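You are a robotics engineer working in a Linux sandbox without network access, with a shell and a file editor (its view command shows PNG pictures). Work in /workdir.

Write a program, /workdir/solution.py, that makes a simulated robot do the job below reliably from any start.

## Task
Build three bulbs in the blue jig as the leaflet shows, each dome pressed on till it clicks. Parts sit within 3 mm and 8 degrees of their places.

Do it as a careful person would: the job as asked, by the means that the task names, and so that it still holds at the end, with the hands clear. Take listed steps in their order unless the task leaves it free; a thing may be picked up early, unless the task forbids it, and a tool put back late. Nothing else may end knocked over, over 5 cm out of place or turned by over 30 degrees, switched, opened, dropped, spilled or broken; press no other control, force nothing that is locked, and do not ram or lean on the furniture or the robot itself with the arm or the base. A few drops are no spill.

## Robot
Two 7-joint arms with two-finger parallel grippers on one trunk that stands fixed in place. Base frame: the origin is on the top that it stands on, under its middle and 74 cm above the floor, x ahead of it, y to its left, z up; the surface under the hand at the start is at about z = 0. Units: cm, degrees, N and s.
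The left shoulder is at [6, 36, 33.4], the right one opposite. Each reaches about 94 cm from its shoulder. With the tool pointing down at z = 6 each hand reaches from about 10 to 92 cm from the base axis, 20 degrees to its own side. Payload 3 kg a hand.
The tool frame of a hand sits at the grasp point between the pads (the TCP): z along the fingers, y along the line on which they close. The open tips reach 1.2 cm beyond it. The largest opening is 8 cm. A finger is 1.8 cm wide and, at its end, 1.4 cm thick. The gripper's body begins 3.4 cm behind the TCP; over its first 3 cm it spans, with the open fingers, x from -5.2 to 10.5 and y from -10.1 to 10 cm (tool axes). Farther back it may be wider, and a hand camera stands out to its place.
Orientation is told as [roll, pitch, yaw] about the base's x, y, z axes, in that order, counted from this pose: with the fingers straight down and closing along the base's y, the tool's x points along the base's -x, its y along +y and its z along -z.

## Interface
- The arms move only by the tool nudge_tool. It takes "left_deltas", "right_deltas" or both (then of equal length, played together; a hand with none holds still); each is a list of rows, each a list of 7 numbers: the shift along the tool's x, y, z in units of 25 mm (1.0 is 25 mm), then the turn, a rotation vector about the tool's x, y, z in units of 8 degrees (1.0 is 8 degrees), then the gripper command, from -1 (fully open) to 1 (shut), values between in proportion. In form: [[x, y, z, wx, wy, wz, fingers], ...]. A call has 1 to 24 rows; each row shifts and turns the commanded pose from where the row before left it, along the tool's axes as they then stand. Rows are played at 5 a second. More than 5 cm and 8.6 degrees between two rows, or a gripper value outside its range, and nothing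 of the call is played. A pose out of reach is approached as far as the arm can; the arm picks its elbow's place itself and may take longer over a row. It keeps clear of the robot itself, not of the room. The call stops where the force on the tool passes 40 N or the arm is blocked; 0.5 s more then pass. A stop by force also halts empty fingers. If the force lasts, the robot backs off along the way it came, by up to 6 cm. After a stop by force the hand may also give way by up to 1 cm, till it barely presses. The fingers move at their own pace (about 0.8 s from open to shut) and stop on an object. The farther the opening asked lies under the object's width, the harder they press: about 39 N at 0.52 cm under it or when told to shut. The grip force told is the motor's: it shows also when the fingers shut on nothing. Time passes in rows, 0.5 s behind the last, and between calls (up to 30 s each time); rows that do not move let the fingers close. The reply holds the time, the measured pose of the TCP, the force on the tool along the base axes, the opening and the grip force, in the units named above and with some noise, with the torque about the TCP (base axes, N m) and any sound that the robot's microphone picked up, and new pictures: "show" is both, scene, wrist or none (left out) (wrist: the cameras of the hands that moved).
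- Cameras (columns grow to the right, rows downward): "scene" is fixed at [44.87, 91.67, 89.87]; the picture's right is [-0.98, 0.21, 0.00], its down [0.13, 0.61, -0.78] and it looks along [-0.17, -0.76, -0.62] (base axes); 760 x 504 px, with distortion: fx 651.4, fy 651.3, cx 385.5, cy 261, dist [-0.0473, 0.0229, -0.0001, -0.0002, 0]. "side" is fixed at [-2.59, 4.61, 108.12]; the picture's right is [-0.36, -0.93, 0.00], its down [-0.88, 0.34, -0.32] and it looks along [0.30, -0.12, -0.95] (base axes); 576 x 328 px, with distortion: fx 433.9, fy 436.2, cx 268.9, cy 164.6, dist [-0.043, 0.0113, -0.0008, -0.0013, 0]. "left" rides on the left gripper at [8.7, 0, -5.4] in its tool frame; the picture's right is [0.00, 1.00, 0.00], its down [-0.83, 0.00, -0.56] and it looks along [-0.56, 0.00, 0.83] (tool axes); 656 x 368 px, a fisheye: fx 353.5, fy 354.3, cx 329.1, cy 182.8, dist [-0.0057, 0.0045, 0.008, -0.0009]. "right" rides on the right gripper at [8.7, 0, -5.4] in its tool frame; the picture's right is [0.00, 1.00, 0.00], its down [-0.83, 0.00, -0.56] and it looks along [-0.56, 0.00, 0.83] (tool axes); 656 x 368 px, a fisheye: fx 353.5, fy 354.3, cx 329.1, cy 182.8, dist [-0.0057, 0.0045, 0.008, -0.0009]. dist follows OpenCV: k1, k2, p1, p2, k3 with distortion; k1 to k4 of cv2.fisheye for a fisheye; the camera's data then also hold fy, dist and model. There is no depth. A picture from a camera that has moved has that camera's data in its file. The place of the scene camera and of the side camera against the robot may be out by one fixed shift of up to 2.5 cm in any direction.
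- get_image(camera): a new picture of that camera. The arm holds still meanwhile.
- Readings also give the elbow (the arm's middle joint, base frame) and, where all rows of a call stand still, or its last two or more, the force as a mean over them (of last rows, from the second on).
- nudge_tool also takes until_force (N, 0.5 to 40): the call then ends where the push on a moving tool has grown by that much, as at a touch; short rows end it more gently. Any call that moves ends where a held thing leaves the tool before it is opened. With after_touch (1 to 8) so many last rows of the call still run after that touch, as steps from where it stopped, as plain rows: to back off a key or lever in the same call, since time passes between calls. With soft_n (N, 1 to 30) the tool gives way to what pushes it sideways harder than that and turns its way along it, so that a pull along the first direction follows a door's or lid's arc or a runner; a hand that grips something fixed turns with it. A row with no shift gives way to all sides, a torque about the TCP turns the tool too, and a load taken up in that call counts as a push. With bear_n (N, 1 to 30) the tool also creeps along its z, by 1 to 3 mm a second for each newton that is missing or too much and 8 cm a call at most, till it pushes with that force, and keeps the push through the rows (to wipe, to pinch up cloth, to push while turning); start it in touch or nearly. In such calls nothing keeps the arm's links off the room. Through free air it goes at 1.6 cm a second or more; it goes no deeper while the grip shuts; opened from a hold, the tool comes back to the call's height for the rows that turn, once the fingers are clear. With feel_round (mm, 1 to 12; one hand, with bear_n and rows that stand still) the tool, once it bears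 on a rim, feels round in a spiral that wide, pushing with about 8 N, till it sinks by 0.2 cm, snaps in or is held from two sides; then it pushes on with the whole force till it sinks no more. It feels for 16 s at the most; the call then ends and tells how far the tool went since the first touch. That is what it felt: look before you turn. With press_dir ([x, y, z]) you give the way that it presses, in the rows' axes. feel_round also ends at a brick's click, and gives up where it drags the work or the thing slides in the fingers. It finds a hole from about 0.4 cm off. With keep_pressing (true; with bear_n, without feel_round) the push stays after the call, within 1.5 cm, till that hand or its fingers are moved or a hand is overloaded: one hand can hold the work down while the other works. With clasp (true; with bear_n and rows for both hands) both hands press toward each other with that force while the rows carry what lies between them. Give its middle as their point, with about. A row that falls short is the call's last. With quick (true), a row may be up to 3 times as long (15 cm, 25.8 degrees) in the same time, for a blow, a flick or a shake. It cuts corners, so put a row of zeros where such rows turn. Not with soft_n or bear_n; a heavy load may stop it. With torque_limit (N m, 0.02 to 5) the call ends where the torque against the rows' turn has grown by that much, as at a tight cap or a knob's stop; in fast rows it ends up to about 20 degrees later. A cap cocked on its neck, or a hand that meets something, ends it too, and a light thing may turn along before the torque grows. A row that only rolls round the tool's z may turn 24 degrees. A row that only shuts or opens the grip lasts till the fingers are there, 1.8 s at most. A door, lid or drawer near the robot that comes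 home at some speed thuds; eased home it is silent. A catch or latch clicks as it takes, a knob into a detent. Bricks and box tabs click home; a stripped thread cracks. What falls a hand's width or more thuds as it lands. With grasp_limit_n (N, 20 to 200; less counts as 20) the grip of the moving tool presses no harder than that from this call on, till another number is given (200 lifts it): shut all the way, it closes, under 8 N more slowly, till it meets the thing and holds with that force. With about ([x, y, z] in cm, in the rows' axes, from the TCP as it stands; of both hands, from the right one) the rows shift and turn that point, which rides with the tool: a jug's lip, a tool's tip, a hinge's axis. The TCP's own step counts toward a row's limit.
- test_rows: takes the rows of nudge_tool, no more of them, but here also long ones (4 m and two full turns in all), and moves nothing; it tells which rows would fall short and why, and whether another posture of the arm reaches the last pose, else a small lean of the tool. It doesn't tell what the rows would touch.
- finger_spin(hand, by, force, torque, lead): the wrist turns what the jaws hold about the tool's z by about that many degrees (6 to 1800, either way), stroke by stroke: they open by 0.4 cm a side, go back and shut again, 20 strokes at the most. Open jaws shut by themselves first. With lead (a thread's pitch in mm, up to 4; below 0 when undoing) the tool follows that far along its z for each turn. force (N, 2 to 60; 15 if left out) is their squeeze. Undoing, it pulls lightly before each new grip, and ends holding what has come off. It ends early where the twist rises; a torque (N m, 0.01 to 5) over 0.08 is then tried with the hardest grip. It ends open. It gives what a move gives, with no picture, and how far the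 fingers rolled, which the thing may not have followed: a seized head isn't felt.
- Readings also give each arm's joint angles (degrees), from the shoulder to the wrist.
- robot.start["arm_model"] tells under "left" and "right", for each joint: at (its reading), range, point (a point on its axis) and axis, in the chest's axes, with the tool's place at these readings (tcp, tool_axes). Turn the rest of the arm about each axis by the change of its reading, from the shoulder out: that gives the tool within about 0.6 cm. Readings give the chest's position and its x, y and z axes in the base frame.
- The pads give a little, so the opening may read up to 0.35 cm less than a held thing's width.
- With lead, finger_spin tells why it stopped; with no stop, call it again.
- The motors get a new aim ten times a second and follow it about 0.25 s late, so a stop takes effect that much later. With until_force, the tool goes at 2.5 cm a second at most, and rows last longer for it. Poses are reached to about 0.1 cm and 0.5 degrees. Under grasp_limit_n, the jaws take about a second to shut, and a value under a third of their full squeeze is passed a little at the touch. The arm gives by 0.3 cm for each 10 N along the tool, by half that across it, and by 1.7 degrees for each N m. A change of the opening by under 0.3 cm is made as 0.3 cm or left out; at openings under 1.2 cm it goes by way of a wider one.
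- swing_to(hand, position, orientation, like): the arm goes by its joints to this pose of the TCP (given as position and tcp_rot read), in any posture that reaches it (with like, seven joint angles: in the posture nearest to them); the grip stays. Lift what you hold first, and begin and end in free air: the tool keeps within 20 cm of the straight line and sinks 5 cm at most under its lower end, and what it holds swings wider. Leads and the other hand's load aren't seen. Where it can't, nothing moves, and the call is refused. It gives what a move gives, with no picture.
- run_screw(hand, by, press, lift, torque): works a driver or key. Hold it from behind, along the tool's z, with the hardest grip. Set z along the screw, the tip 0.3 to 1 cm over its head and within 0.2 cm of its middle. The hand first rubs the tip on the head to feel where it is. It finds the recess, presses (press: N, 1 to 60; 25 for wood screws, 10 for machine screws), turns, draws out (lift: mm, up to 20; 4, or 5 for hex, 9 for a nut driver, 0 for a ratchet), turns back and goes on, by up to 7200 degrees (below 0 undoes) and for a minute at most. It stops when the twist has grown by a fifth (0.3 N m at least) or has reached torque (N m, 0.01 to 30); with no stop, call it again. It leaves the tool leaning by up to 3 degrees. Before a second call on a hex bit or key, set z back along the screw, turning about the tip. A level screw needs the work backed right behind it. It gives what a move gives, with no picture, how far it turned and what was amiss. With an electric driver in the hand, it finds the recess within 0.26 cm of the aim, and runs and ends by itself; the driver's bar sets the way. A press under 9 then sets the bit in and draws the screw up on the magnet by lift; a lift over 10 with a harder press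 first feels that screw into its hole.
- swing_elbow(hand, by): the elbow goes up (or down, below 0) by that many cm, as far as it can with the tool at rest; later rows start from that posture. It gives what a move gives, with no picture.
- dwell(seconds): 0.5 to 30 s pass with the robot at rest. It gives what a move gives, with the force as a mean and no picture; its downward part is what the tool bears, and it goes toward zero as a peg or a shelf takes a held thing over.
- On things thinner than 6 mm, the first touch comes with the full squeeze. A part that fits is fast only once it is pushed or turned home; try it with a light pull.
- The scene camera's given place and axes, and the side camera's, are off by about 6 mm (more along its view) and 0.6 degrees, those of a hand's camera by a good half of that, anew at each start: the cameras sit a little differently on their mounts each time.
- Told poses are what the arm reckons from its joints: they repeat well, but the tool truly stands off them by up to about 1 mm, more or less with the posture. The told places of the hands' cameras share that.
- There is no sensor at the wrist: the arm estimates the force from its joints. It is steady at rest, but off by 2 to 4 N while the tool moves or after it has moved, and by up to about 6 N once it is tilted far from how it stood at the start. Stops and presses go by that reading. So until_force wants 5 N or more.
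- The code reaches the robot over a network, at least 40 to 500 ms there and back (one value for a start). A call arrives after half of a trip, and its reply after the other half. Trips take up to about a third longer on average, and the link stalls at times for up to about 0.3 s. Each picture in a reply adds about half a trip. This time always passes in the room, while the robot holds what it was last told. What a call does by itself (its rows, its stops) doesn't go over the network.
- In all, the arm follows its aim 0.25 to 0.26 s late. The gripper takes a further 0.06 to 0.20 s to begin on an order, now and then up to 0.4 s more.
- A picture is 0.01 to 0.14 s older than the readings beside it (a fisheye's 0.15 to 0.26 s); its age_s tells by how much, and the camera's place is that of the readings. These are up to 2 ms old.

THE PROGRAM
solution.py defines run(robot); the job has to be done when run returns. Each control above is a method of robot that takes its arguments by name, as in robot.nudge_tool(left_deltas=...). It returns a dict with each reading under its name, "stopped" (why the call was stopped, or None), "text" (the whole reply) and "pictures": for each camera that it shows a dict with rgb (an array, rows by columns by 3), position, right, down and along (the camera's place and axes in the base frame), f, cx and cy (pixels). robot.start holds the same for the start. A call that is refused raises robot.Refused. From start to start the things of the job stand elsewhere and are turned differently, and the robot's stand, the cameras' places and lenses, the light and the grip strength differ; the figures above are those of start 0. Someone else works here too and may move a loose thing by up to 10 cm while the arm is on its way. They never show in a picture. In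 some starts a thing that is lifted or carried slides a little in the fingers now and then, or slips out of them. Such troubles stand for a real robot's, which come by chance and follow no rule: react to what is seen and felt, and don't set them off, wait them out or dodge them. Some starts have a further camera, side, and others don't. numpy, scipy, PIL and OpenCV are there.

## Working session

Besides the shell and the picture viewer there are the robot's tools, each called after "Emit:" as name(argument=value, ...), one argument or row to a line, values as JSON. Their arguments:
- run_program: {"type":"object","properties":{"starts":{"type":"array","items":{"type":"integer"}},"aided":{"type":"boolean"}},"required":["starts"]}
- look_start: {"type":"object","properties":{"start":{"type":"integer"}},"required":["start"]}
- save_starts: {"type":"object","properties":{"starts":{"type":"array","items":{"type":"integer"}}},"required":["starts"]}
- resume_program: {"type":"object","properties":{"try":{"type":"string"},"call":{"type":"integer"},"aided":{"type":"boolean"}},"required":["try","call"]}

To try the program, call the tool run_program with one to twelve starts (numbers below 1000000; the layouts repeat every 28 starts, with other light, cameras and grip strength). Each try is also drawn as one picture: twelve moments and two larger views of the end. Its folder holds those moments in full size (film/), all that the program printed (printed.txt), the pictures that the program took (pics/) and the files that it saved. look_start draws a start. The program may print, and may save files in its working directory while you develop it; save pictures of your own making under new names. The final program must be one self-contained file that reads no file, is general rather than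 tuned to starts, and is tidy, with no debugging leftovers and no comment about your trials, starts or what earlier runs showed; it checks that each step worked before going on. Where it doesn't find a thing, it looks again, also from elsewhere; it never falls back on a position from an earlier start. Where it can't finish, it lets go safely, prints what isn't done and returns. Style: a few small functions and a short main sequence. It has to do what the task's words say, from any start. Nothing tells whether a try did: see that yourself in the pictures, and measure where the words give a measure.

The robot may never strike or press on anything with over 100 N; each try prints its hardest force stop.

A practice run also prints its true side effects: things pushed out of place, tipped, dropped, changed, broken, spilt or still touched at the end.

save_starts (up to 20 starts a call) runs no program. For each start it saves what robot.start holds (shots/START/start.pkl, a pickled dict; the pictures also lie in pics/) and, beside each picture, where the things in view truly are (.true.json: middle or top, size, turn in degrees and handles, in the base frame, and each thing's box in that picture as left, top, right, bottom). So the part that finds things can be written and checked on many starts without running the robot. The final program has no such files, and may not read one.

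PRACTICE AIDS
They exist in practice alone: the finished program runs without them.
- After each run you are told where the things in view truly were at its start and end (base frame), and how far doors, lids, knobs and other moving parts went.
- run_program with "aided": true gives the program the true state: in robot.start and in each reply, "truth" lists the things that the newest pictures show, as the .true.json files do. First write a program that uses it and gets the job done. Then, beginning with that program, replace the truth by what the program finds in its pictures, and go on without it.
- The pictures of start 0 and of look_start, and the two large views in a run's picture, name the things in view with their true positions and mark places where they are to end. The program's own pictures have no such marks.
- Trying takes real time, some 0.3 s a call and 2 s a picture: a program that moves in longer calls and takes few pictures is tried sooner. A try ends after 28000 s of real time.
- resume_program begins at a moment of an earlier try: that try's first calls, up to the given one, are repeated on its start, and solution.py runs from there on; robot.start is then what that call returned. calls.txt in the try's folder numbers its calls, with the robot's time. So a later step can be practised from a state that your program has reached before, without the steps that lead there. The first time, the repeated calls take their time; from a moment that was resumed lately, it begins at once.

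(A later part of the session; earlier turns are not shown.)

```bash
cd /workdir && cat src/40_arm.py
```

```text
# ---------------------------------------------------------------- moving an arm

LOOSE_HEIGHT = 7.4      # no loose part stands higher
TRAVEL_MARGIN = 1.5
PARKED = np.array([-80, -10, 0, 105, 0, 65, 0.0])       # folded away, high and to the arm's own side


class Stuck(Exception):
    """A step can't be done as it was planned."""


class Impasse(Exception):
    """The job can't go on."""


class Refusal(Stuck):
    """The robot has refused a call, and nothing has moved."""


def hide_fingers(view, tool, opening):
    for section in ([(-0.25, 1.4), (1.6, 1.4), (-0.25, -1.0), (1.9, -0.5)],
                    [(0, -0.5), (1.8, -0.3), (2.9, -2.0), (2.9, -3.4), (0.6, -3.4)]):
        corners = np.array([(x, opening / 2 + y, z) for y, z in section for x in (-1.15, 1.15)])
        for side in (1, -1):
            view.hide(apply(tool, corners * [1, side, 1]))


class Arm:
    def __init__(self, robot, reading, name):
        self.robot, self.reading, self.name = robot, reading, name
        self.chain = Chain(reading['arm_model'][name], self.told('chest position'))
        self.base = self.chain.shoulder * [1, 1, 0]
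        self.side = np.sign(self.base[1])
        self.keep_out = [drum(pose(self.base * [1, side, 1] - back * X), 10.45, (-5, height))   # for the hands
                         for side in (1, -1) for back, height in ((0, 18), (2.5, 14))]
        self.camera = inv(self.tool) @ View(reading['pictures'][name]).told
        self.mount = np.eye(4)              # how the camera really sits against its told place
        self.calibrated = False
        self.sent, self.opening = self.tool, 8.0        # what was last commanded
        self.held = None                    # the part between the fingers, its pose in the tool's frame
        self.other = None
        self.sounds = []
        self.trail = []                     # postures that the arm has come by
        self.failed = []                    # postures that it didn't get to
        self.refused = []                   # pairs of postures between which it wouldn't swing
        self.chance = np.random.default_rng(0)

    def told(self, key):
        return np.array(self.reading[key], float)

    @property
    def tool(self):
        angles = self.told(self.name + '_tcp_rot')
        return pose(self.told(self.name + '_position'), Rotation.from_euler('xyz', angles, True).as_matrix() @ DOWN)

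    @property
    def joints(self):
        return self.told(self.name + '_joint angles')

    @property
    def width(self):
        return float(self.reading[self.name + '_width'])

    @property
    def holds(self):
        return self.held is not None and self.width > 0.5

    def heard(self, sound):
        return any(sound in heard for heard in self.sounds)

    def call(self, control, **arguments):
        try:
            reply = getattr(self.robot, control)(**arguments)
        except self.robot.Refused as refusal:
            raise Refusal(f'{control} was refused: {refusal}') from None
        self.reading.update(reply)
        self.sounds += [str(reply['heard'])] if reply.get('heard') else []
        return reply

    def nudge(self, steps, **options):
        grip = float(np.clip(1 - self.opening / 4, -1, 1))
        rows = [[float(v) for v in np.r_[step[:3] / 2.5, step[3:] / 8]] + [grip] for step in steps]
        return self.call('nudge_tool', **{self.name + '_deltas': rows}, **options)

    def move(self, T, stride=1.5, within=0.25, **options):
        """Goes to T in a straight line. With until_force, it tells whether it has touched something."""
        distance, angle = gap(self.sent, T)
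        n = int(np.clip(np.ceil(max(distance / stride, angle / 5)), 1, 24))
        way = [between(self.sent, T, i / n) for i in range(n + 1)]
        steps = [inv(a) @ b for a, b in zip(way, way[1:])]
        reply = self.nudge([np.r_[step[:3, 3], rotvec(step[:3, :3])] for step in steps], **options)
        touched = bool(reply['stopped']) and 'until_force' in options
        short = reply['stopped'] or any('out of reach' in key for key in reply) or gap(self.tool, T)[0] > 1.2
        self.sent = self.tool if short else T
        if self.held and not self.holds:
            raise Stuck(f'the {self.held.kind.name} has slipped out of the fingers')
        if not touched and (reply['stopped'] or gap(self.sent, T)[0] > within):
            raise Stuck(f"the {self.name} hand didn't get to its place")
        return touched

    def grip(self, opening, force=25):
        self.opening = opening
        if self.nudge([np.zeros(6)], grasp_limit_n=force)['stopped']:
            self.sent = self.tool

    def look(self):
        self.call('dwell', seconds=0.5)
        view = View(self.call('get_image', camera=self.name)['pictures'][self.name])
        view.T = view.told @ self.mount
        return view

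    def hide_robot(self, view):
        hide_fingers(view, self.tool, self.width)
        view.hide_balls(np.vstack([self.chain.balls(self.joints)[0, :15], self.other.balls(self.other.joints)]))
        for base in (self.base, self.other.base):
            view.hide(base + np.vstack([circle(7, 0), circle(5.5, 14), grid([-14, -2], [-9.5, 9.5], [0, 2])]))
        view.hide(np.vstack([circle(5, 0), circle(5, 5)]))
        view.hide(grid([-12, 7.6], [-3, 3], [8, 11]))

    @property
    def load(self):
        return carried(self.held.T, self.held.kind.balls) if self.held else np.zeros((0, 4))

    def balls(self, q):
        hand = carried(self.chain.tool(q)[0], PALM[PALM[:, 3] > 1])
        return np.vstack([self.chain.balls(q)[0], hand, balls_of(self.chain.tool(q)[:, :3, 3], 5)])

    def leeway(self, q, hand, solids, other):
        """The room that each posture has to spare against the robot, and with its links against the solids."""
        links = self.chain.balls(q)
        fore = np.concatenate([links[:, LINK_BALLS[:, 0] >= 4], carried(self.chain.tool(q), hand)], 1)
        bulky = fore[:, fore[0, :, 3] > 1]
        return np.min([clearance(links[:, 7:], solids) - 2, lowest(links[:, 7:]) - 1, clearance(fore, self.keep_out),
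                       apart(bulky, links[:, LINK_BALLS[:, 0] <= 1]) - 3,
                       apart(np.concatenate([links[:, 5:13], bulky], 1), self.other.balls(other)[None]) - 4.5], 0)

    def posture(self, poses, hand, solids, least=0):
        """The easiest posture at the first of the poses from which the tool can pass through all, and its cost."""
        q = self.chain.postures(poses[-1], 6)
        cost = np.abs(q[:, [2, 4]]).sum(1) / 150 + np.abs(q - self.joints).max(1) / 200
        for failed in self.failed:
            cost += 6 * (np.abs(q - failed)[:, :6].max(1) < 30)
        order = np.argsort(cost + np.maximum(14 - self.chain.slack(q), 0) / 4)
        for batch in filter(len, (order[:6], order[6:60:2])):
            at, slack, leeway = q[batch], 99.0, 99.0
            for T in poses[::-1]:
                at, there = self.chain.follow(at, T)
                slack = np.minimum(slack, self.chain.slack(at) * there)
                leeway = np.minimum(leeway, self.leeway(at, hand, solids, PARKED))
            total = cost[batch] + np.maximum(14 - slack, 0) / 4 + np.maximum(2 - leeway, 0)
            total[(slack < 2.5) | (leeway < least)] = np.inf
            if np.isfinite(total.min()):
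                return at[total.argmin()], total.min()
        return None, np.inf

    def room(self, q, solids, ends, extra):
        """The room to spare in each posture on the way.

        Away from the ends, the hand keeps above all loose parts and up to extra farther from all things.
        With a load, it keeps pointing downward."""
        tools, hand = self.chain.tool(q), hand_balls(self.width)
        balls = carried(tools, np.vstack([hand, self.load]))
        away = cdist(tools[:, :2, 3], ends[:, :2]).min(1) - 7
        gaps = np.minimum(clearance(balls, solids), lowest(balls) - LOOSE_HEIGHT * (away > 0))
        downward = 20 * (-tools[:, 2, 2] - (0.25 if self.held else -2))
        return np.min([gaps - TRAVEL_MARGIN - np.clip(away / 6, 0, extra), downward,
                       self.leeway(q, hand, solids, self.other.joints) + 0.7], 0)

    def can_swing(self, a, b, *setting):
        """Whether the tool keeps near enough to the straight line from a to b, and the way is clear.

        The way may be as tight as its ends; from a very tight end, it has to lead straight into the free."""
        if any(np.abs(np.r_[a, b] - pair).max() < 10 for pair in self.refused):
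            return False
        q = np.linspace(a, b, int(np.abs(b - a).max() / 1.5) + 3)
        way = self.chain.tool(q)[:, :3, 3]
        chord = np.linspace(way[0], way[-1], 30)
        if cdist(way, chord).min(1).max() > 16 or way[:, 2].min() < min(way[0, 2], way[-1, 2]) - 3.5:
            return False
        room = self.room(q, *setting)
        gained = np.minimum(np.maximum.accumulate(room), np.maximum.accumulate(room[::-1])[::-1])
        return (room + 0.1 > np.maximum(min(room[0], room[-1], 0), np.minimum(gained, -0.8))).all()

    def waypoints(self, ends):
        """Postures by way of which the arm might get from the one end to the other."""
        tools = self.chain.tool(ends)
        raised = [self.chain.follow(ends, pose(shift) @ tools, lever, 6)[0] for shift, lever in (
            (4 * Z, 25), (9 * Z, 25), (9 * Z, 2), (17 * Z, 10), (30 * Z, 5), ([10, 0, 10], 10), ([-10, 0, 10], 10),
            ([8, 20 * self.side, 14], 5), ([5, -20 * self.side, 14], 5))]
        hubs = [[q1, -25, 0, 125, 0, 80, q7] for q1 in range(-90, 91, 45) for q7 in (-100, 20)]
        middles = ends.mean(0) + grid([0], [-25, 0], [0], [-25, -50], [0], [0, 30], [0])
        return self.chain.limited(np.vstack([*raised, hubs, middles, *self.trail[-10:]]))

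    def short_way(self, ends, setting):
        """The shortest chain of clear swings by the waypoints, or None."""
        nodes = self.waypoints(ends)
        nodes = np.vstack([ends, nodes[self.room(nodes, *setting) > -0.1]])
        places = self.chain.tool(nodes)[:, :3, 3]
        cost, clear = 1 + cdist(nodes, nodes, 'chebyshev') / 90 + cdist(places, places) / 25, set()
        for _ in range(300):
            before = dijkstra(cost, indices=1, return_predecessors=True)[1]
            path = [0]
            while path[-1] not in (1, -9999):
                path.append(before[path[-1]])
            if path[-1] != 1:
                break
            for i, j in set(zip(path, path[1:])) - clear:
                if not self.can_swing(nodes[i], nodes[j], *setting):
                    cost[i, j] = cost[j, i] = 0
                    break
                clear.add((i, j))
            else:
                return list(nodes[path[1:]])
        return None

    def grow(self, tree, target, setting):
        """Carries the nearest of the tree's ways on toward the target while it is clear. Whether it gets there."""
        way = tree[cdist([way[-1] for way in tree], [target]).argmin()]
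        q = np.linspace(way[-1], target, int(np.abs(target - way[-1]).max() / 1.5) + 3)
        room = np.minimum(self.room(q, *setting), 0)
        steps = np.cumprod(room + 0.03 > np.maximum.accumulate(room)).sum()
        if steps > 2:
            tree.append(way + list(q[steps - 1:0:-12][::-1]))
        return steps == len(q)

    def winding_way(self, ends, setting):
        """A chain of clear swings, or None: from each end, ways grow at random till two of them meet."""
        trees = [[[end]] for end in ends]
        for i in range(400):
            near, far = trees[i % 2], trees[1 - i % 2]
            target = near[self.chance.integers(len(near))][-1] + self.chance.normal(0, 40, 7)
            self.grow(near, self.chain.limited(target), setting)
            if self.grow(far, near[-1][-1], setting):
                return self.straightened(trees[0][-1] + trees[1][-1][::-1], setting)
        return None

    def straightened(self, way, setting):
        for i in range(len(way) - 1, 0, -1):
            if self.can_swing(way[0], way[i], *setting):
                rest = self.straightened(way[i:], setting) if way[i + 1:] else []
                return None if rest is None else [way[i]] + rest
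        return None

    def route(self, goal, solids):
        """Postures that lead to the goal by clear swings."""
        ends = np.array([self.joints, goal])
        for extra in (3, 0):
            setting = solids, self.chain.tool(ends)[:, :3, 3], extra
            way = self.short_way(ends, setting) or min(
                filter(None, (self.winding_way(ends, setting) for _ in range(3))), key=len, default=None)
            if way:
                return way
        self.failed.append(goal)
        raise Stuck('there is no clear way')

    def swing(self, q, T, depth=0):
        """A swing that is refused is made in two halves, as the robot won't turn its wrist over at once with a load."""
        angles = Rotation.from_matrix(T[:3, :3] @ DOWN).as_euler('xyz', True)
        start = self.joints
        try:
            reply = self.call('swing_to', hand=self.name, position=T[:3, 3].tolist(), orientation=angles.tolist(),
                              like=q.tolist())
        except Refusal:
            middle = (q + start) / 2
            if depth > 4 or np.abs(q - middle).max() < 6:
                raise
            self.swing(middle, self.chain.tool(middle)[0], depth + 1)
            return self.swing(q, T, depth + 1)
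        self.trail.append(start)
        arrived = not reply['stopped'] and gap(self.tool, T)[0] < 0.5
        self.sent = T if arrived else self.tool
        if not arrived or self.held and not self.holds:
            raise Stuck(f"the {self.name} arm was stopped on its way")

    def travel(self, q, solids, T=None):
        """Swings to the posture q, which has the tool at T.

        Where a swing is refused or ends in another posture than planned, it finds a new way from there."""
        for _ in range(8):
            *way, _ = self.route(q, solids)
            try:
                for posture in way:
                    self.swing(posture, self.chain.tool(posture)[0])
                    if np.abs(self.joints - posture).max() > 7:
                        break
                else:
                    posture = q
                    return self.swing(q, self.chain.tool(q)[0] if T is None else T)
            except Refusal:
                if np.abs(self.joints - q).max() < 15:
                    break
            self.refused.append(np.r_[self.joints, posture])
        self.failed.append(q)
        raise Stuck(f'the {self.name} arm finds no way')

    @property
    def parked(self):
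        return bool(np.abs(self.joints - PARKED).max() < 10)

    def park(self, solids):
        if not self.parked:
            self.travel(PARKED, solids)

    def viewpoint(self, point, distance, solids, dislike):
        """The handiest posture and tool pose from which the camera looks at the point, and their cost."""
        outward = yaw_of(point - self.base)
        level_lean = np.degrees(np.arcsin(-self.camera[0, 2]))
        options = []
        for swivel, tilt, bearing in grid(range(-150, 181, 30), [0, 12, 24, 34], range(0, 360, 60)):
            if tilt or not bearing:
                R = turn(turn(Z, outward + swivel + bearing) @ Y, tilt) @ pointing(outward + swivel, level_lean)
                options.append((dislike(swivel, tilt, R), pose(point - R @ apply(self.camera, distance * Z), R)))
        best, hand = (8.0, None, None), hand_balls(self.width)
        for extra, T in sorted(options, key=lambda option: option[0]):
            if extra > best[0] - 0.7:
                break
            if clearance(carried(T, hand), solids + [level(LOOSE_HEIGHT)]) > TRAVEL_MARGIN + 0.3:
                q, cost = self.posture([T], hand, solids)
                if cost + extra < best[0] and self.sees(q, T, point):
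                    best = cost + extra, q, T
        return best

    def sees(self, q, T, point):
        """Whether no part of the robot stands in the line of sight."""
        sight = balls_of(np.linspace(apply(T, self.camera[:3, 3]), point, 12)[1:], 1.0)[None]
        others = np.vstack([self.chain.balls(q)[0, :13], self.other.balls(PARKED)])
        bases = [drum(pose(arm.base), 6.5, (0, 15)) for arm in (self, self.other)]
        return min(apart(sight, others[None])[0], clearance(sight, bases + MAST)[0]) > 0
```

Emit:
run_program(
  starts=[400,428,456,397,402,403,376,379,386,377,387,391],
  aided=true,
)

```text
start 400: the program ran to its end; ended at 881 s after 545 calls; force stops 0; side effects: none; picture: runs/043_start400/film.png
truly, at the start (base frame, cm): bulb body middle [11.4, -6.8, 3.4], turned -177.0 degrees; bulb driver middle [40.7, -5.0, 1.5], turned -128.0 degrees; diode plate middle [21.5, -44.2, 0.7], turned 109.0 degrees; bulb body middle [42.8, -42.1, 3.4], turned 116.0 degrees; bulb driver middle [16.5, -51.2, 1.5], turned -131.0 degrees; diode plate middle [7.0, -69.2, 0.7], turned -125.0 degrees; bulb body middle [44.3, -21.6, 3.4], turned -138.0 degrees; bulb driver middle [13.3, -27.1, 1.5], turned -2.0 degrees; diode plate middle [7.2, -52.9, 0.7], turned -146.0 degrees; opal dome middle [38.6, -31.0, 2.1], turned -112.0 degrees; opal dome middle [40.7, -68.9, 2.1], turned -124.0 degrees; opal dome middle [50.8, -73.6, 2.1], turned 20.0 degrees; leaflet middle [61.2, -41.7, 13.3], turned -89.0 degrees
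truly, at the end (base frame, cm): bulb body middle [29.2, -43.0, 4.6], turned 90.0 degrees; bulb driver middle [29.2, -51.8, 5.5], turned -90.0 degrees; diode plate middle [29.2, -43.0, 7.8], turned 80.0 degrees; bulb body middle [29.2, -34.2, 4.6], turned 90.0 degrees; bulb driver middle [29.2, -34.2, 5.5], turned -90.0 degrees; diode plate middle [29.1, -34.2, 7.8], turned -34.0 degrees; bulb body middle [29.2, -51.8, 4.6], turned -90.0 degrees; bulb driver middle [29.2, -43.0, 5.5], turned -90.0 degrees; diode plate middle [29.1, -51.8, 7.8], turned -145.0 degrees; opal dome middle [29.2, -51.8, 9.4], turned 158.0 degrees; opal dome middle [29.2, -43.0, 9.4], turned -124.0 degrees; opal dome middle [29.2, -34.2, 9.4], turned 21.0 degrees

start 428: the program ran to its end; ended at 1225 s after 643 calls; force stops 0; side effects: none; picture: runs/043_start428/film.png
truly, at the start (base frame, cm): bulb body middle [11.4, -6.8, 3.4], turned -177.0 degrees; bulb driver middle [40.7, -5.0, 1.5], turned -128.0 degrees; diode plate middle [21.5, -44.2, 0.7], turned 109.0 degrees; bulb body middle [42.8, -42.1, 3.4], turned 116.0 degrees; bulb driver middle [16.5, -51.2, 1.5], turned -131.0 degrees; diode plate middle [7.0, -69.2, 0.7], turned -125.0 degrees; bulb body middle [44.3, -21.6, 3.4], turned -138.0 degrees; diode plate middle [7.2, -52.9, 0.7], turned -146.0 degrees; opal dome middle [38.6, -31.0, 2.1], turned -112.0 degrees; opal dome middle [40.7, -68.9, 2.1], turned -124.0 degrees; opal dome middle [50.8, -73.6, 2.1], turned 20.0 degrees; scrap tray middle [32.2, 16.0, 1.5], turned -90.0 degrees; leaflet middle [61.2, -41.7, 13.3], turned -89.0 degrees
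truly, at the end (base frame, cm): bulb body middle [29.2, -51.8, 4.6], turned 91.0 degrees; bulb driver middle [29.2, -51.8, 5.5], turned -89.0 degrees; diode plate middle [29.2, -43.0, 7.8], turned 89.0 degrees; bulb body middle [29.2, -34.2, 4.6], turned 90.0 degrees; diode plate middle [29.2, -34.3, 7.8], turned -36.0 degrees; bulb body middle [29.2, -43.0, 4.6], turned 91.0 degrees; bulb driver middle [29.2, -43.0, 5.5], turned -89.0 degrees; diode plate middle [29.1, -51.8, 7.8], turned -113.0 degrees; opal dome middle [29.2, -51.8, 9.4], turned 160.0 degrees; opal dome middle [29.2, -34.2, 9.4], turned -63.0 degrees; opal dome middle [29.2, -43.0, 9.4], turned 22.0 degrees

start 456: the program ran to its end; ended at 925 s after 529 calls; force stops 0; side effects: none; picture: runs/043_start456/film.png
truly, at the start (base frame, cm): bulb body middle [11.4, -6.8, 3.4], turned -177.0 degrees; bulb driver middle [40.7, -5.0, 1.5], turned -128.0 degrees; diode plate middle [21.5, -44.2, 0.7], turned 109.0 degrees; bulb body middle [42.8, -42.1, 3.4], turned 116.0 degrees; bulb driver middle [16.5, -51.2, 1.5], turned -131.0 degrees; diode plate middle [7.0, -69.2, 0.7], turned -125.0 degrees; bulb body middle [44.3, -21.6, 3.4], turned -138.0 degrees; bulb driver middle [13.3, -27.1, 1.5], turned -2.0 degrees; diode plate middle [7.2, -52.9, 0.7], turned -146.0 degrees; opal dome middle [38.6, -31.0, 2.1], turned -112.0 degrees; opal dome middle [40.7, -68.9, 2.1], turned -124.0 degrees; opal dome middle [50.8, -73.6, 2.1], turned 20.0 degrees; leaflet middle [61.2, -41.7, 13.3], turned -89.0 degrees; scrap tray middle [32.2, 16.0, 1.5], turned -90.0 degrees
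truly, at the end (base frame, cm): bulb body middle [29.2, -43.0, 4.6], turned 89.0 degrees; bulb driver middle [29.2, -43.0, 5.5], turned -92.0 degrees; bulb body middle [29.2, -34.2, 4.6], turned 92.0 degrees; bulb driver middle [29.2, -34.1, 5.5], turned -88.0 degrees; diode plate middle [29.1, -34.2, 7.8], turned -63.0 degrees; bulb body middle [29.2, -51.8, 4.6], turned -89.0 degrees; bulb driver middle [29.1, -51.8, 5.5], turned -89.0 degrees; diode plate middle [29.2, -51.9, 7.8], turned 6.0 degrees; opal dome middle [29.2, -51.8, 9.4], turned 159.0 degrees; opal dome middle [29.2, -43.0, 9.4], turned -126.0 degrees; opal dome middle [29.2, -34.2, 9.4], turned 22.0 degrees

start 397: the program ran to its end; ended at 869 s after 495 calls; force stops 0; side effects: none; picture: runs/043_start397/film.png
truly, at the start (base frame, cm): bulb body middle [33.1, 26.3, 3.4], turned -43.0 degrees; bulb driver middle [31.0, -3.7, 1.5], turned -27.0 degrees; diode plate middle [46.0, -52.9, 0.7], turned 177.0 degrees; bulb body middle [8.0, -14.3, 3.4], turned 58.0 degrees; bulb driver middle [19.1, 22.4, 2.1], turned 50.0 degrees; diode plate middle [36.4, -51.3, 0.7], turned 94.0 degrees; bulb body middle [2.2, 17.6, 3.4], turned -175.0 degrees; bulb driver middle [35.8, -1.0, 1.5], turned 154.0 degrees; diode plate middle [5.3, -23.0, 0.7], turned 170.0 degrees; opal dome middle [38.6, -25.4, 2.1], turned 163.0 degrees; opal dome middle [36.1, -34.8, 2.1], turned -164.0 degrees; opal dome middle [19.1, -57.9, 2.1], turned 136.0 degrees; leaflet middle [56.3, -16.3, 13.3], turned -91.0 degrees; scrap tray middle [27.2, 41.0, 1.5], turned -90.0 degrees
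truly, at the end (base frame, cm): bulb body middle [24.2, -26.8, 4.6], turned -91.0 degrees; bulb body middle [24.2, -9.2, 4.6], turned 89.0 degrees; bulb driver middle [24.2, -26.9, 5.5], turned -91.0 degrees; diode plate middle [24.1, -9.2, 7.8], turned -147.0 degrees; bulb body middle [24.2, -18.0, 4.6], turned -91.0 degrees; diode plate middle [24.2, -26.9, 7.8], turned 139.0 degrees; opal dome middle [24.2, -18.0, 9.4], turned 161.0 degrees; opal dome middle [24.2, -9.2, 9.4], turned -165.0 degrees; opal dome middle [24.2, -26.8, 9.4], turned -105.0 degrees

start 402: the program ran to its end; ended at 851 s after 544 calls; force stops 0; side effects: none; picture: runs/043_start402/film.png
truly, at the start (base frame, cm): bulb body middle [17.5, -10.2, 3.4], turned 3.0 degrees; bulb driver middle [43.6, 5.7, 1.5], turned 56.0 degrees; diode plate middle [22.8, -19.0, 0.7], turned -47.0 degrees; bulb body middle [27.0, 21.1, 4.0], turned -87.0 degrees; bulb driver middle [32.7, 21.7, 2.1], turned -117.0 degrees; diode plate middle [12.4, -18.3, 0.7], turned 171.0 degrees; bulb body middle [49.6, 16.2, 3.4], turned 165.0 degrees; bulb driver middle [17.9, -4.0, 1.5], turned 155.0 degrees; diode plate middle [16.4, -43.7, 0.7], turned 109.0 degrees; opal dome middle [3.7, -20.5, 2.1], turned 165.0 degrees; opal dome middle [39.5, -26.5, 2.1], turned -164.0 degrees; opal dome middle [45.1, -42.0, 2.1], turned 44.0 degrees; leaflet middle [58.9, -13.2, 13.3], turned -90.0 degrees
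truly, at the end (base frame, cm): bulb body middle [29.2, -21.7, 4.6], turned -91.0 degrees; diode plate middle [29.2, -21.8, 7.8], turned -107.0 degrees; bulb body middle [29.2, -4.2, 4.6], turned -90.0 degrees; diode plate middle [29.2, -13.0, 7.8], turned 139.0 degrees; bulb body middle [29.2, -13.0, 4.6], turned 90.0 degrees; diode plate middle [29.2, -4.1, 7.8], turned 168.0 degrees; opal dome middle [29.2, -4.2, 9.4], turned -135.0 degrees; opal dome middle [29.2, -13.0, 9.4], turned -165.0 degrees; opal dome middle [29.2, -21.7, 9.4], turned 134.0 degrees

start 403: the program ran to its end; ended at 778 s after 489 calls; force stops 0; side effects: none; picture: runs/043_start403/film.png
truly, at the start (base frame, cm): bulb body middle [42.4, -28.9, 3.4], turned 176.0 degrees; bulb driver middle [38.3, -10.4, 0.5], turned 118.0 degrees; diode plate middle [8.6, -55.8, 0.7], turned 151.0 degrees; bulb body middle [28.4, -19.6, 4.0], turned -176.0 degrees; bulb driver middle [15.7, -44.1, 1.5], turned 50.0 degrees; diode plate middle [17.2, -52.2, 0.7], turned 16.0 degrees; bulb body middle [35.4, -58.2, 3.4], turned 27.0 degrees; bulb driver middle [16.9, -6.5, 1.5], turned 153.0 degrees; diode plate middle [37.7, -94.6, 0.7], turned -118.0 degrees; opal dome middle [42.2, -41.7, 2.1], turned -140.0 degrees; opal dome middle [18.2, -63.7, 2.1], turned -7.0 degrees; opal dome middle [7.9, -86.1, 2.1], turned 38.0 degrees; scrap tray middle [32.2, 6.0, 1.5], turned -90.0 degrees
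truly, at the end (base frame, cm): bulb body middle [29.2, -44.2, 4.6], turned 90.0 degrees; bulb driver middle [29.2, -52.9, 5.5], turned -88.0 degrees; diode plate middle [29.2, -52.9, 7.8], turned -88.0 degrees; bulb body middle [29.2, -53.0, 4.6], turned -89.0 degrees; bulb driver middle [29.2, -61.8, 5.5], turned -91.0 degrees; diode plate middle [29.2, -61.8, 7.8], turned 105.0 degrees; bulb body middle [29.2, -61.8, 4.6], turned 89.0 degrees; bulb driver middle [29.2, -44.3, 5.5], turned -90.0 degrees; diode plate middle [29.2, -44.2, 7.8], turned -89.0 degrees; opal dome middle [29.2, -44.2, 9.4], turned -141.0 degrees; opal dome middle [29.2, -61.8, 9.4], turned -8.0 degrees; opal dome middle [29.2, -53.0, 9.4], turned 38.0 degrees

start 376: the program ran to its end; ended at 875 s after 544 calls; force stops 0; side effects: none; picture: runs/043_start376/film.png
truly, at the start (base frame, cm): bulb body middle [37.7, 6.5, 3.4], turned 11.0 degrees; diode plate middle [29.5, -34.8, 0.7], turned 118.0 degrees; bulb body middle [50.0, 16.3, 3.4], turned 78.0 degrees; bulb driver middle [28.7, 10.9, 2.1], turned 135.0 degrees; diode plate middle [11.4, -47.6, 0.7], turned -59.0 degrees; bulb body middle [18.7, -10.8, 3.4], turned 22.0 degrees; bulb driver middle [23.3, -15.9, 0.8], turned 2.0 degrees; diode plate middle [19.2, -25.5, 0.7], turned 77.0 degrees; opal dome middle [30.8, -60.4, 2.1], turned -134.0 degrees; opal dome middle [36.7, -23.6, 2.1], turned 139.0 degrees; opal dome middle [27.7, -50.1, 2.1], turned -180.0 degrees; leaflet middle [54.7, -17.5, 13.3], turned -97.0 degrees
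truly, at the end (base frame, cm): bulb body middle [29.2, -4.2, 4.6], turned 91.0 degrees; bulb driver middle [29.2, -13.1, 5.5], turned -90.0 degrees; diode plate middle [29.2, -4.2, 7.8], turned 119.0 degrees; bulb body middle [29.2, -21.8, 4.6], turned 89.0 degrees; bulb driver middle [29.2, -4.2, 5.5], turned -89.0 degrees; diode plate middle [29.2, -13.1, 7.8], turned -59.0 degrees; bulb body middle [29.2, -13.0, 4.6], turned 90.0 degrees; bulb driver middle [29.2, -21.9, 5.5], turned -91.0 degrees; diode plate middle [29.2, -21.9, 7.8], turned 136.0 degrees; opal dome middle [29.2, -13.0, 9.4], turned -73.0 degrees; opal dome middle [29.2, -21.8, 9.4], turned -162.0 degrees; opal dome middle [29.2, -4.2, 9.4], turned -89.0 degrees

start 379: the program ran to its end; ended at 939 s after 582 calls; force stops 0; side effects: none; picture: runs/043_start379/film.png
truly, at the start (base frame, cm): bulb body middle [4.8, -22.1, 3.4], turned 52.0 degrees; bulb driver middle [30.3, -15.9, 2.1], turned 157.0 degrees; diode plate middle [22.2, -64.9, 0.7], turned 102.0 degrees; bulb body middle [40.7, -30.0, 3.4], turned -29.0 degrees; bulb driver middle [20.9, -30.8, 1.5], turned 111.0 degrees; diode plate middle [20.0, -81.8, 0.7], turned -143.0 degrees; bulb body middle [23.1, 3.6, 3.4], turned -117.0 degrees; bulb driver middle [31.6, -7.1, 2.1], turned 131.0 degrees; diode plate middle [47.6, -71.3, 0.7], turned -100.0 degrees; opal dome middle [31.0, -63.2, 2.1], turned 109.0 degrees; opal dome middle [4.2, -56.8, 2.1], turned 95.0 degrees; opal dome middle [47.8, -54.9, 2.1], turned -60.0 degrees; leaflet middle [58.9, -24.8, 13.3], turned -92.0 degrees
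truly, at the end (base frame, cm): bulb body middle [29.2, -46.8, 4.6], turned -89.0 degrees; bulb driver middle [29.2, -29.2, 5.5], turned -90.0 degrees; diode plate middle [29.3, -29.1, 7.8], turned 162.0 degrees; bulb body middle [29.2, -29.2, 4.6], turned -90.0 degrees; bulb driver middle [29.2, -38.0, 5.5], turned -90.0 degrees; diode plate middle [36.9, -79.1, 0.7], turned -163.0 degrees; bulb body middle [29.2, -38.0, 4.6], turned 90.0 degrees; bulb driver middle [29.2, -46.8, 5.5], turned -89.0 degrees; diode plate middle [29.2, -38.0, 7.8], turned -71.0 degrees; opal dome middle [31.0, -63.2, 2.1], turned 109.0 degrees; opal dome middle [4.2, -56.8, 2.1], turned 95.0 degrees; opal dome middle [47.8, -54.9, 2.1], turned -60.0 degrees
Not finished, as no plate can be brought into the jig: socket 1 lacks its dome; socket 2 lacks its dome; socket 3 lacks its plate, dome.

start 386: the program ran to its end; ended at 711 s after 438 calls; force stops 0; side effects: none; picture: runs/043_start386/film.png
truly, at the start (base frame, cm): bulb body middle [43.7, 21.2, 3.4], turned -109.0 degrees; bulb driver middle [26.0, 20.7, 2.1], turned 126.0 degrees; diode plate middle [40.1, -18.5, 0.7], turned -35.0 degrees; bulb body middle [23.2, -15.1, 3.4], turned 78.0 degrees; bulb driver middle [22.7, 1.0, 1.5], turned 155.0 degrees; diode plate middle [28.7, -31.9, 0.7], turned -180.0 degrees; bulb body middle [23.6, 13.6, 4.0], turned -172.0 degrees; bulb driver middle [29.5, 13.2, 2.1], turned -40.0 degrees; diode plate middle [19.0, -63.1, 0.7], turned 133.0 degrees; opal dome middle [43.5, -35.8, 2.1], turned -88.0 degrees; opal dome middle [3.9, -51.1, 2.1], turned 3.0 degrees; opal dome middle [35.9, -49.4, 2.1], turned -145.0 degrees; leaflet middle [61.0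, -13.5, 13.3], turned -87.0 degrees
truly, at the end (base frame, cm): bulb body middle [29.2, -21.8, 4.6], turned -90.0 degrees; bulb driver middle [29.2, -21.8, 5.5], turned -90.0 degrees; diode plate middle [29.2, -12.9, 7.8], turned 58.0 degrees; bulb body middle [29.2, -13.0, 4.6], turned 89.0 degrees; bulb driver middle [29.3, -4.2, 5.5], turned -89.0 degrees; diode plate middle [29.2, -21.8, 7.8], turned -180.0 degrees; bulb body middle [29.2, -4.2, 4.6], turned 91.0 degrees; diode plate middle [29.2, -4.2, 7.8], turned -105.0 degrees; opal dome middle [29.2, -4.2, 9.4], turned -28.0 degrees; opal dome middle [29.2, -21.8, 9.4], turned -28.0 degrees; opal dome middle [29.2, -13.0, 9.4], turned -85.0 degrees

start 377: the program ran to its end; ended at 929 s after 573 calls; force stops 0; side effects: none; picture: runs/043_start377/film.png
truly, at the start (base frame, cm): bulb body middle [16.7, -25.8, 3.4], turned 142.0 degrees; bulb driver middle [45.1, -12.5, 1.5], turned 96.0 degrees; diode plate middle [42.1, -39.6, 0.7], turned 73.0 degrees; bulb body middle [23.0, -4.7, 4.0], turned -153.0 degrees; bulb driver middle [39.9, -8.9, 1.5], turned 46.0 degrees; diode plate middle [26.1, -72.4, 0.7], turned -161.0 degrees; bulb body middle [40.1, -16.9, 2.0], turned 61.0 degrees; bulb driver middle [42.4, -13.1, 1.5], turned 83.0 degrees; diode plate middle [36.7, -77.0, 0.7], turned -18.0 degrees; opal dome middle [39.6, -27.9, 2.1], turned -106.0 degrees; opal dome middle [19.9, -42.7, 2.1], turned 40.0 degrees; opal dome middle [34.8, -60.2, 2.1], turned 147.0 degrees; leaflet middle [59.3, -31.5, 13.3], turned -93.0 degrees
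truly, at the end (base frame, cm): bulb body middle [29.2, -29.2, 4.6], turned 90.0 degrees; bulb driver middle [29.2, -38.0, 5.5], turned -89.0 degrees; diode plate middle [29.3, -29.2, 7.8], turned 132.0 degrees; bulb body middle [29.2, -46.8, 4.6], turned 91.0 degrees; diode plate middle [29.2, -38.0, 7.8], turned -109.0 degrees; bulb body middle [29.2, -38.0, 4.6], turned 90.0 degrees; bulb driver middle [29.2, -29.2, 5.5], turned -90.0 degrees; diode plate middle [29.3, -46.8, 7.8], turned 12.0 degrees; opal dome middle [29.2, -29.2, 9.4], turned -106.0 degrees; opal dome middle [29.2, -38.0, 9.4], turned -52.0 degrees; opal dome middle [29.2, -46.8, 9.4], turned 148.0 degrees

start 387: the program ran to its end; ended at 1024 s after 605 calls; force stops 0; side effects: none; picture: runs/043_start387/film.png
truly, at the start (base frame, cm): bulb body middle [41.9, 32.2, 3.4], turned 151.0 degrees; bulb driver middle [38.0, 46.5, 1.5], turned -89.0 degrees; diode plate middle [16.7, -7.2, 0.7], turned 81.0 degrees; bulb body middle [10.8, 6.4, 3.4], turned 156.0 degrees; bulb driver middle [32.6, 12.4, 0.5], turned -150.0 degrees; diode plate middle [19.2, -38.1, 0.7], turned 48.0 degrees; bulb body middle [35.3, -10.0, 2.0], turned 111.0 degrees; bulb driver middle [22.7, 3.0, 1.5], turned -116.0 degrees; diode plate middle [23.1, -22.7, 0.7], turned 180.0 degrees; opal dome middle [44.3, -10.6, 2.1], turned 152.0 degrees; opal dome middle [41.3, -26.6, 2.1], turned 7.0 degrees; opal dome middle [32.9, -40.9, 2.1], turned 69.0 degrees; leaflet middle [61.5, -9.2, 13.3], turned -92.0 degrees; scrap tray middle [32.2, 56.0, 1.5], turned -90.0 degrees
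truly, at the end (base frame, cm): bulb body middle [29.2, -3.0, 4.6], turned 89.0 degrees; bulb driver middle [29.2, 5.8, 5.5], turned -91.0 degrees; diode plate middle [29.2, -3.0, 7.8], turned 109.0 degrees; bulb body middle [29.2, 5.8, 4.6], turned 89.0 degrees; bulb driver middle [29.2, -3.0, 5.5], turned -91.0 degrees; diode plate middle [29.2, 5.7, 7.8], turned 168.0 degrees; bulb body middle [29.2, -11.8, 4.6], turned 90.0 degrees; bulb driver middle [29.2, -11.8, 5.5], turned -90.0 degrees; diode plate middle [29.2, -11.8, 7.8], turned 180.0 degrees; opal dome middle [29.2, -11.8, 9.4], turned -148.0 degrees; opal dome middle [29.2, 5.8, 9.4], turned 67.0 degrees; opal dome middle [29.2, -3.0, 9.4], turned 159.0 degrees

start 391: the program ran to its end; ended at 770 s after 473 calls; force stops 0; side effects: none; picture: runs/043_start391/film.png
truly, at the start (base frame, cm): bulb body middle [42.7, 6.7, 3.4], turned 121.0 degrees; bulb driver middle [37.7, 3.4, 0.5], turned 94.0 degrees; diode plate middle [23.3, -44.1, 0.7], turned -134.0 degrees; bulb body middle [32.2, 23.3, 3.4], turned 148.0 degrees; bulb driver middle [15.1, 8.3, 1.5], turned 34.0 degrees; diode plate middle [35.6, -41.6, 0.7], turned 179.0 degrees; bulb body middle [28.7, -3.0, 4.0], turned 111.0 degrees; bulb driver middle [43.2, -12.8, 1.5], turned -143.0 degrees; diode plate middle [27.5, -64.1, 0.7], turned 73.0 degrees; opal dome middle [17.2, -22.8, 2.1], turned -26.0 degrees; opal dome middle [39.8, -26.7, 2.1], turned -23.0 degrees; opal dome middle [50.8, -51.3, 2.1], turned 17.0 degrees; leaflet middle [59.6, -20.2, 13.3], turned -89.0 degrees
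truly, at the end (base frame, cm): bulb body middle [29.2, -23.0, 4.6], turned 90.0 degrees; bulb driver middle [29.2, -31.8, 5.5], turned -91.0 degrees; diode plate middle [29.2, -14.2, 7.8], turned -162.0 degrees; bulb body middle [29.2, -31.8, 4.6], turned 90.0 degrees; diode plate middle [29.2, -31.8, 7.8], turned -152.0 degrees; bulb body middle [29.2, -14.2, 4.6], turned 90.0 degrees; bulb driver middle [29.2, -23.0, 5.5], turned -90.0 degrees; diode plate middle [29.1, -23.1, 7.8], turned 124.0 degrees; opal dome middle [29.2, -23.0, 9.4], turned -57.0 degrees; opal dome middle [29.2, -14.2, 9.4], turned 39.0 degrees; opal dome middle [29.2, -31.8, 9.4], turned 135.0 degrees
```

```bash
cd /workdir; python3 dev/brief.py 043 379 | tail -20; tail -30 runs/043_start379/log.txt | cut -c1-220; ls runs/043_start379 | tail -12
```

```text
== 043_start379
 search
68 l driver (21,-31) sN c11.4 m0.99 !-0.06 t-30
93 l body (41,-30) s0 c1.7 m0.77 REL[-1 3 2] !1.25 t0 t62
117 r body (23,4) s1 c5.2 RR m0.86 REL[-4 1 11] !1.29 t0 t52
152 l body (5,-22) sN c21.3 R m0.69 !0.00 t0
179 r body (16,12) s2 c5.6 RR m0.89 REL[-10 -4 8] !1.33 t0
211 l driver (30,-16) s0 c4.9 m0.90 REL[4 5 -7] !z8.19 p-0.01
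245 r driver (32,-7) s2 c6.6 R m0.92 REL[1 -4 4] !z8.16 p-0.04
282 r driver (46,8) s1 c7.4 RR m0.92 REL[1 -6 9] !z8.18 p-0.02
318 r plate (22,-65) s0 c7.8 R m0.78 REL[-11 -2 8] !7.20 !z9.74 p0.03
345 r plate (48,-71) s1 c5.2 RR m0.96 REL[5 -3 -5] !7.06 !z9.69 p-0.01
373 r plate (20,-82) s2 c5.5 RR !20.51 THUD LEFT THE recover search search search search
end 939.3s real 843 cpu 73
 479  808.8    pic 81 r T[ 36.58 -32.39  19.63][-17.8  47.  -12.4]
 482  811.9    pic 82 r T[ 39.09 -31.53  21.34][-19.2  22.8 -11.3]
 485  816.0    pic 83 r T[ 36.64 -60.11  18.79][ 19.4  55.8 -34.9]
 488  820.2    pic 84 r T[ 38.64 -25.19  18.78][-9.3 57.7 16.8]
 491  824.2    pic 85 r T[ 35.14 -55.9   22.15][  3.1   9.9 -34.2]
 494  828.8    pic 86 r T[ 11.51 -61.91  18.78][ 39.4  48.6 -70.8]
 498  835.6    pic 87 r T[ 17.69 -14.27  19.64][-14.6  53.   79.5]
 501  839.4    pic 88 r T[ 45.71 -51.79  22.12][  1.9   9.9 -21.7]
 505  845.0    pic 89 r T[44.3   2.22 19.63][-34.5  37.3  28.8]
 508  849.4    pic 90 r T[20.31 -9.91 21.25][ 2.5 32.1 80.2]
 512  856.2    pic 91 r T[ 15.08 -71.41  19.61][ 18.6  52.8 -86.8]
 515  860.2    pic 92 r T[ 46.16 -74.86  21.36][ -8.8  29.7 -56.6]
 518  865.1    pic 93 r T[ 12.46 -89.15  18.81][ 41.9  47.4 -75.2]
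 522  871.6    pic 94 r T[ 42.55 -26.71  22.18][-1.3 10.4 14.3]
 522  871.6  search   [plate] [ 29.23 -37.98   0.  ] 28 
 525  874.6    pic 95 r T[ 31.62 -39.04  20.26][ 2.  34.  -6.3]
 528  878.5    pic 96 r T[ 42.67 -39.98  20.21][ 1.8 34.3 -5.8]
 531  883.0    pic 97 r T[ 31.91 -26.05  20.26][-6.2 33.9 20.5]
 534  887.1    pic 98 r T[ 52.08 -55.75  20.27][ 15.1  32.2 -49.4]
 537  891.4    pic 99 r T[  5.95 -59.01  18.98][ 36.2  36.  -84.8]
 540  894.9    pic 100 r T[ 31.56 -68.79  20.29][ 15.5  31.9 -50.6]
 544  902.6    pic 101 r T[  7.07 -14.14  19.01][-27.1  40.3  64.1]
 547  906.4    pic 102 r T[45.97 -7.62 20.24][-10.6  32.9  34.4]
 550  909.4    pic 103 r T[ 50.23 -35.41  20.3 ][  7.8  33.6 -25.8]
 553  913.1    pic 104 r T[12.84  1.63 20.23][-23.9  28.5  77.3]
 557  919.8    pic 105 r T[ 38.37 -82.98  20.28][ 16.5  31.7 -53.8]
 560  924.2    pic 106 r T[  2.48 -66.61  20.3 ][ 28.5  25.5 -93.3]
 564  930.2    pic 107 r T[20.   11.71 20.24][-5.4 33.8 17.2]
 568  936.7    pic 108 r T[  1.57 -82.18  20.28][ 28.4  25.8 -92.2]
 569  939.3  real 843.830570936203 cpu 73.601887777
v097.pkl
v098.pkl
v099.pkl
v100.pkl
v101.pkl
v102.pkl
v103.pkl
v104.pkl
v105.pkl
v106.pkl
v107.pkl
v108.pkl
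```

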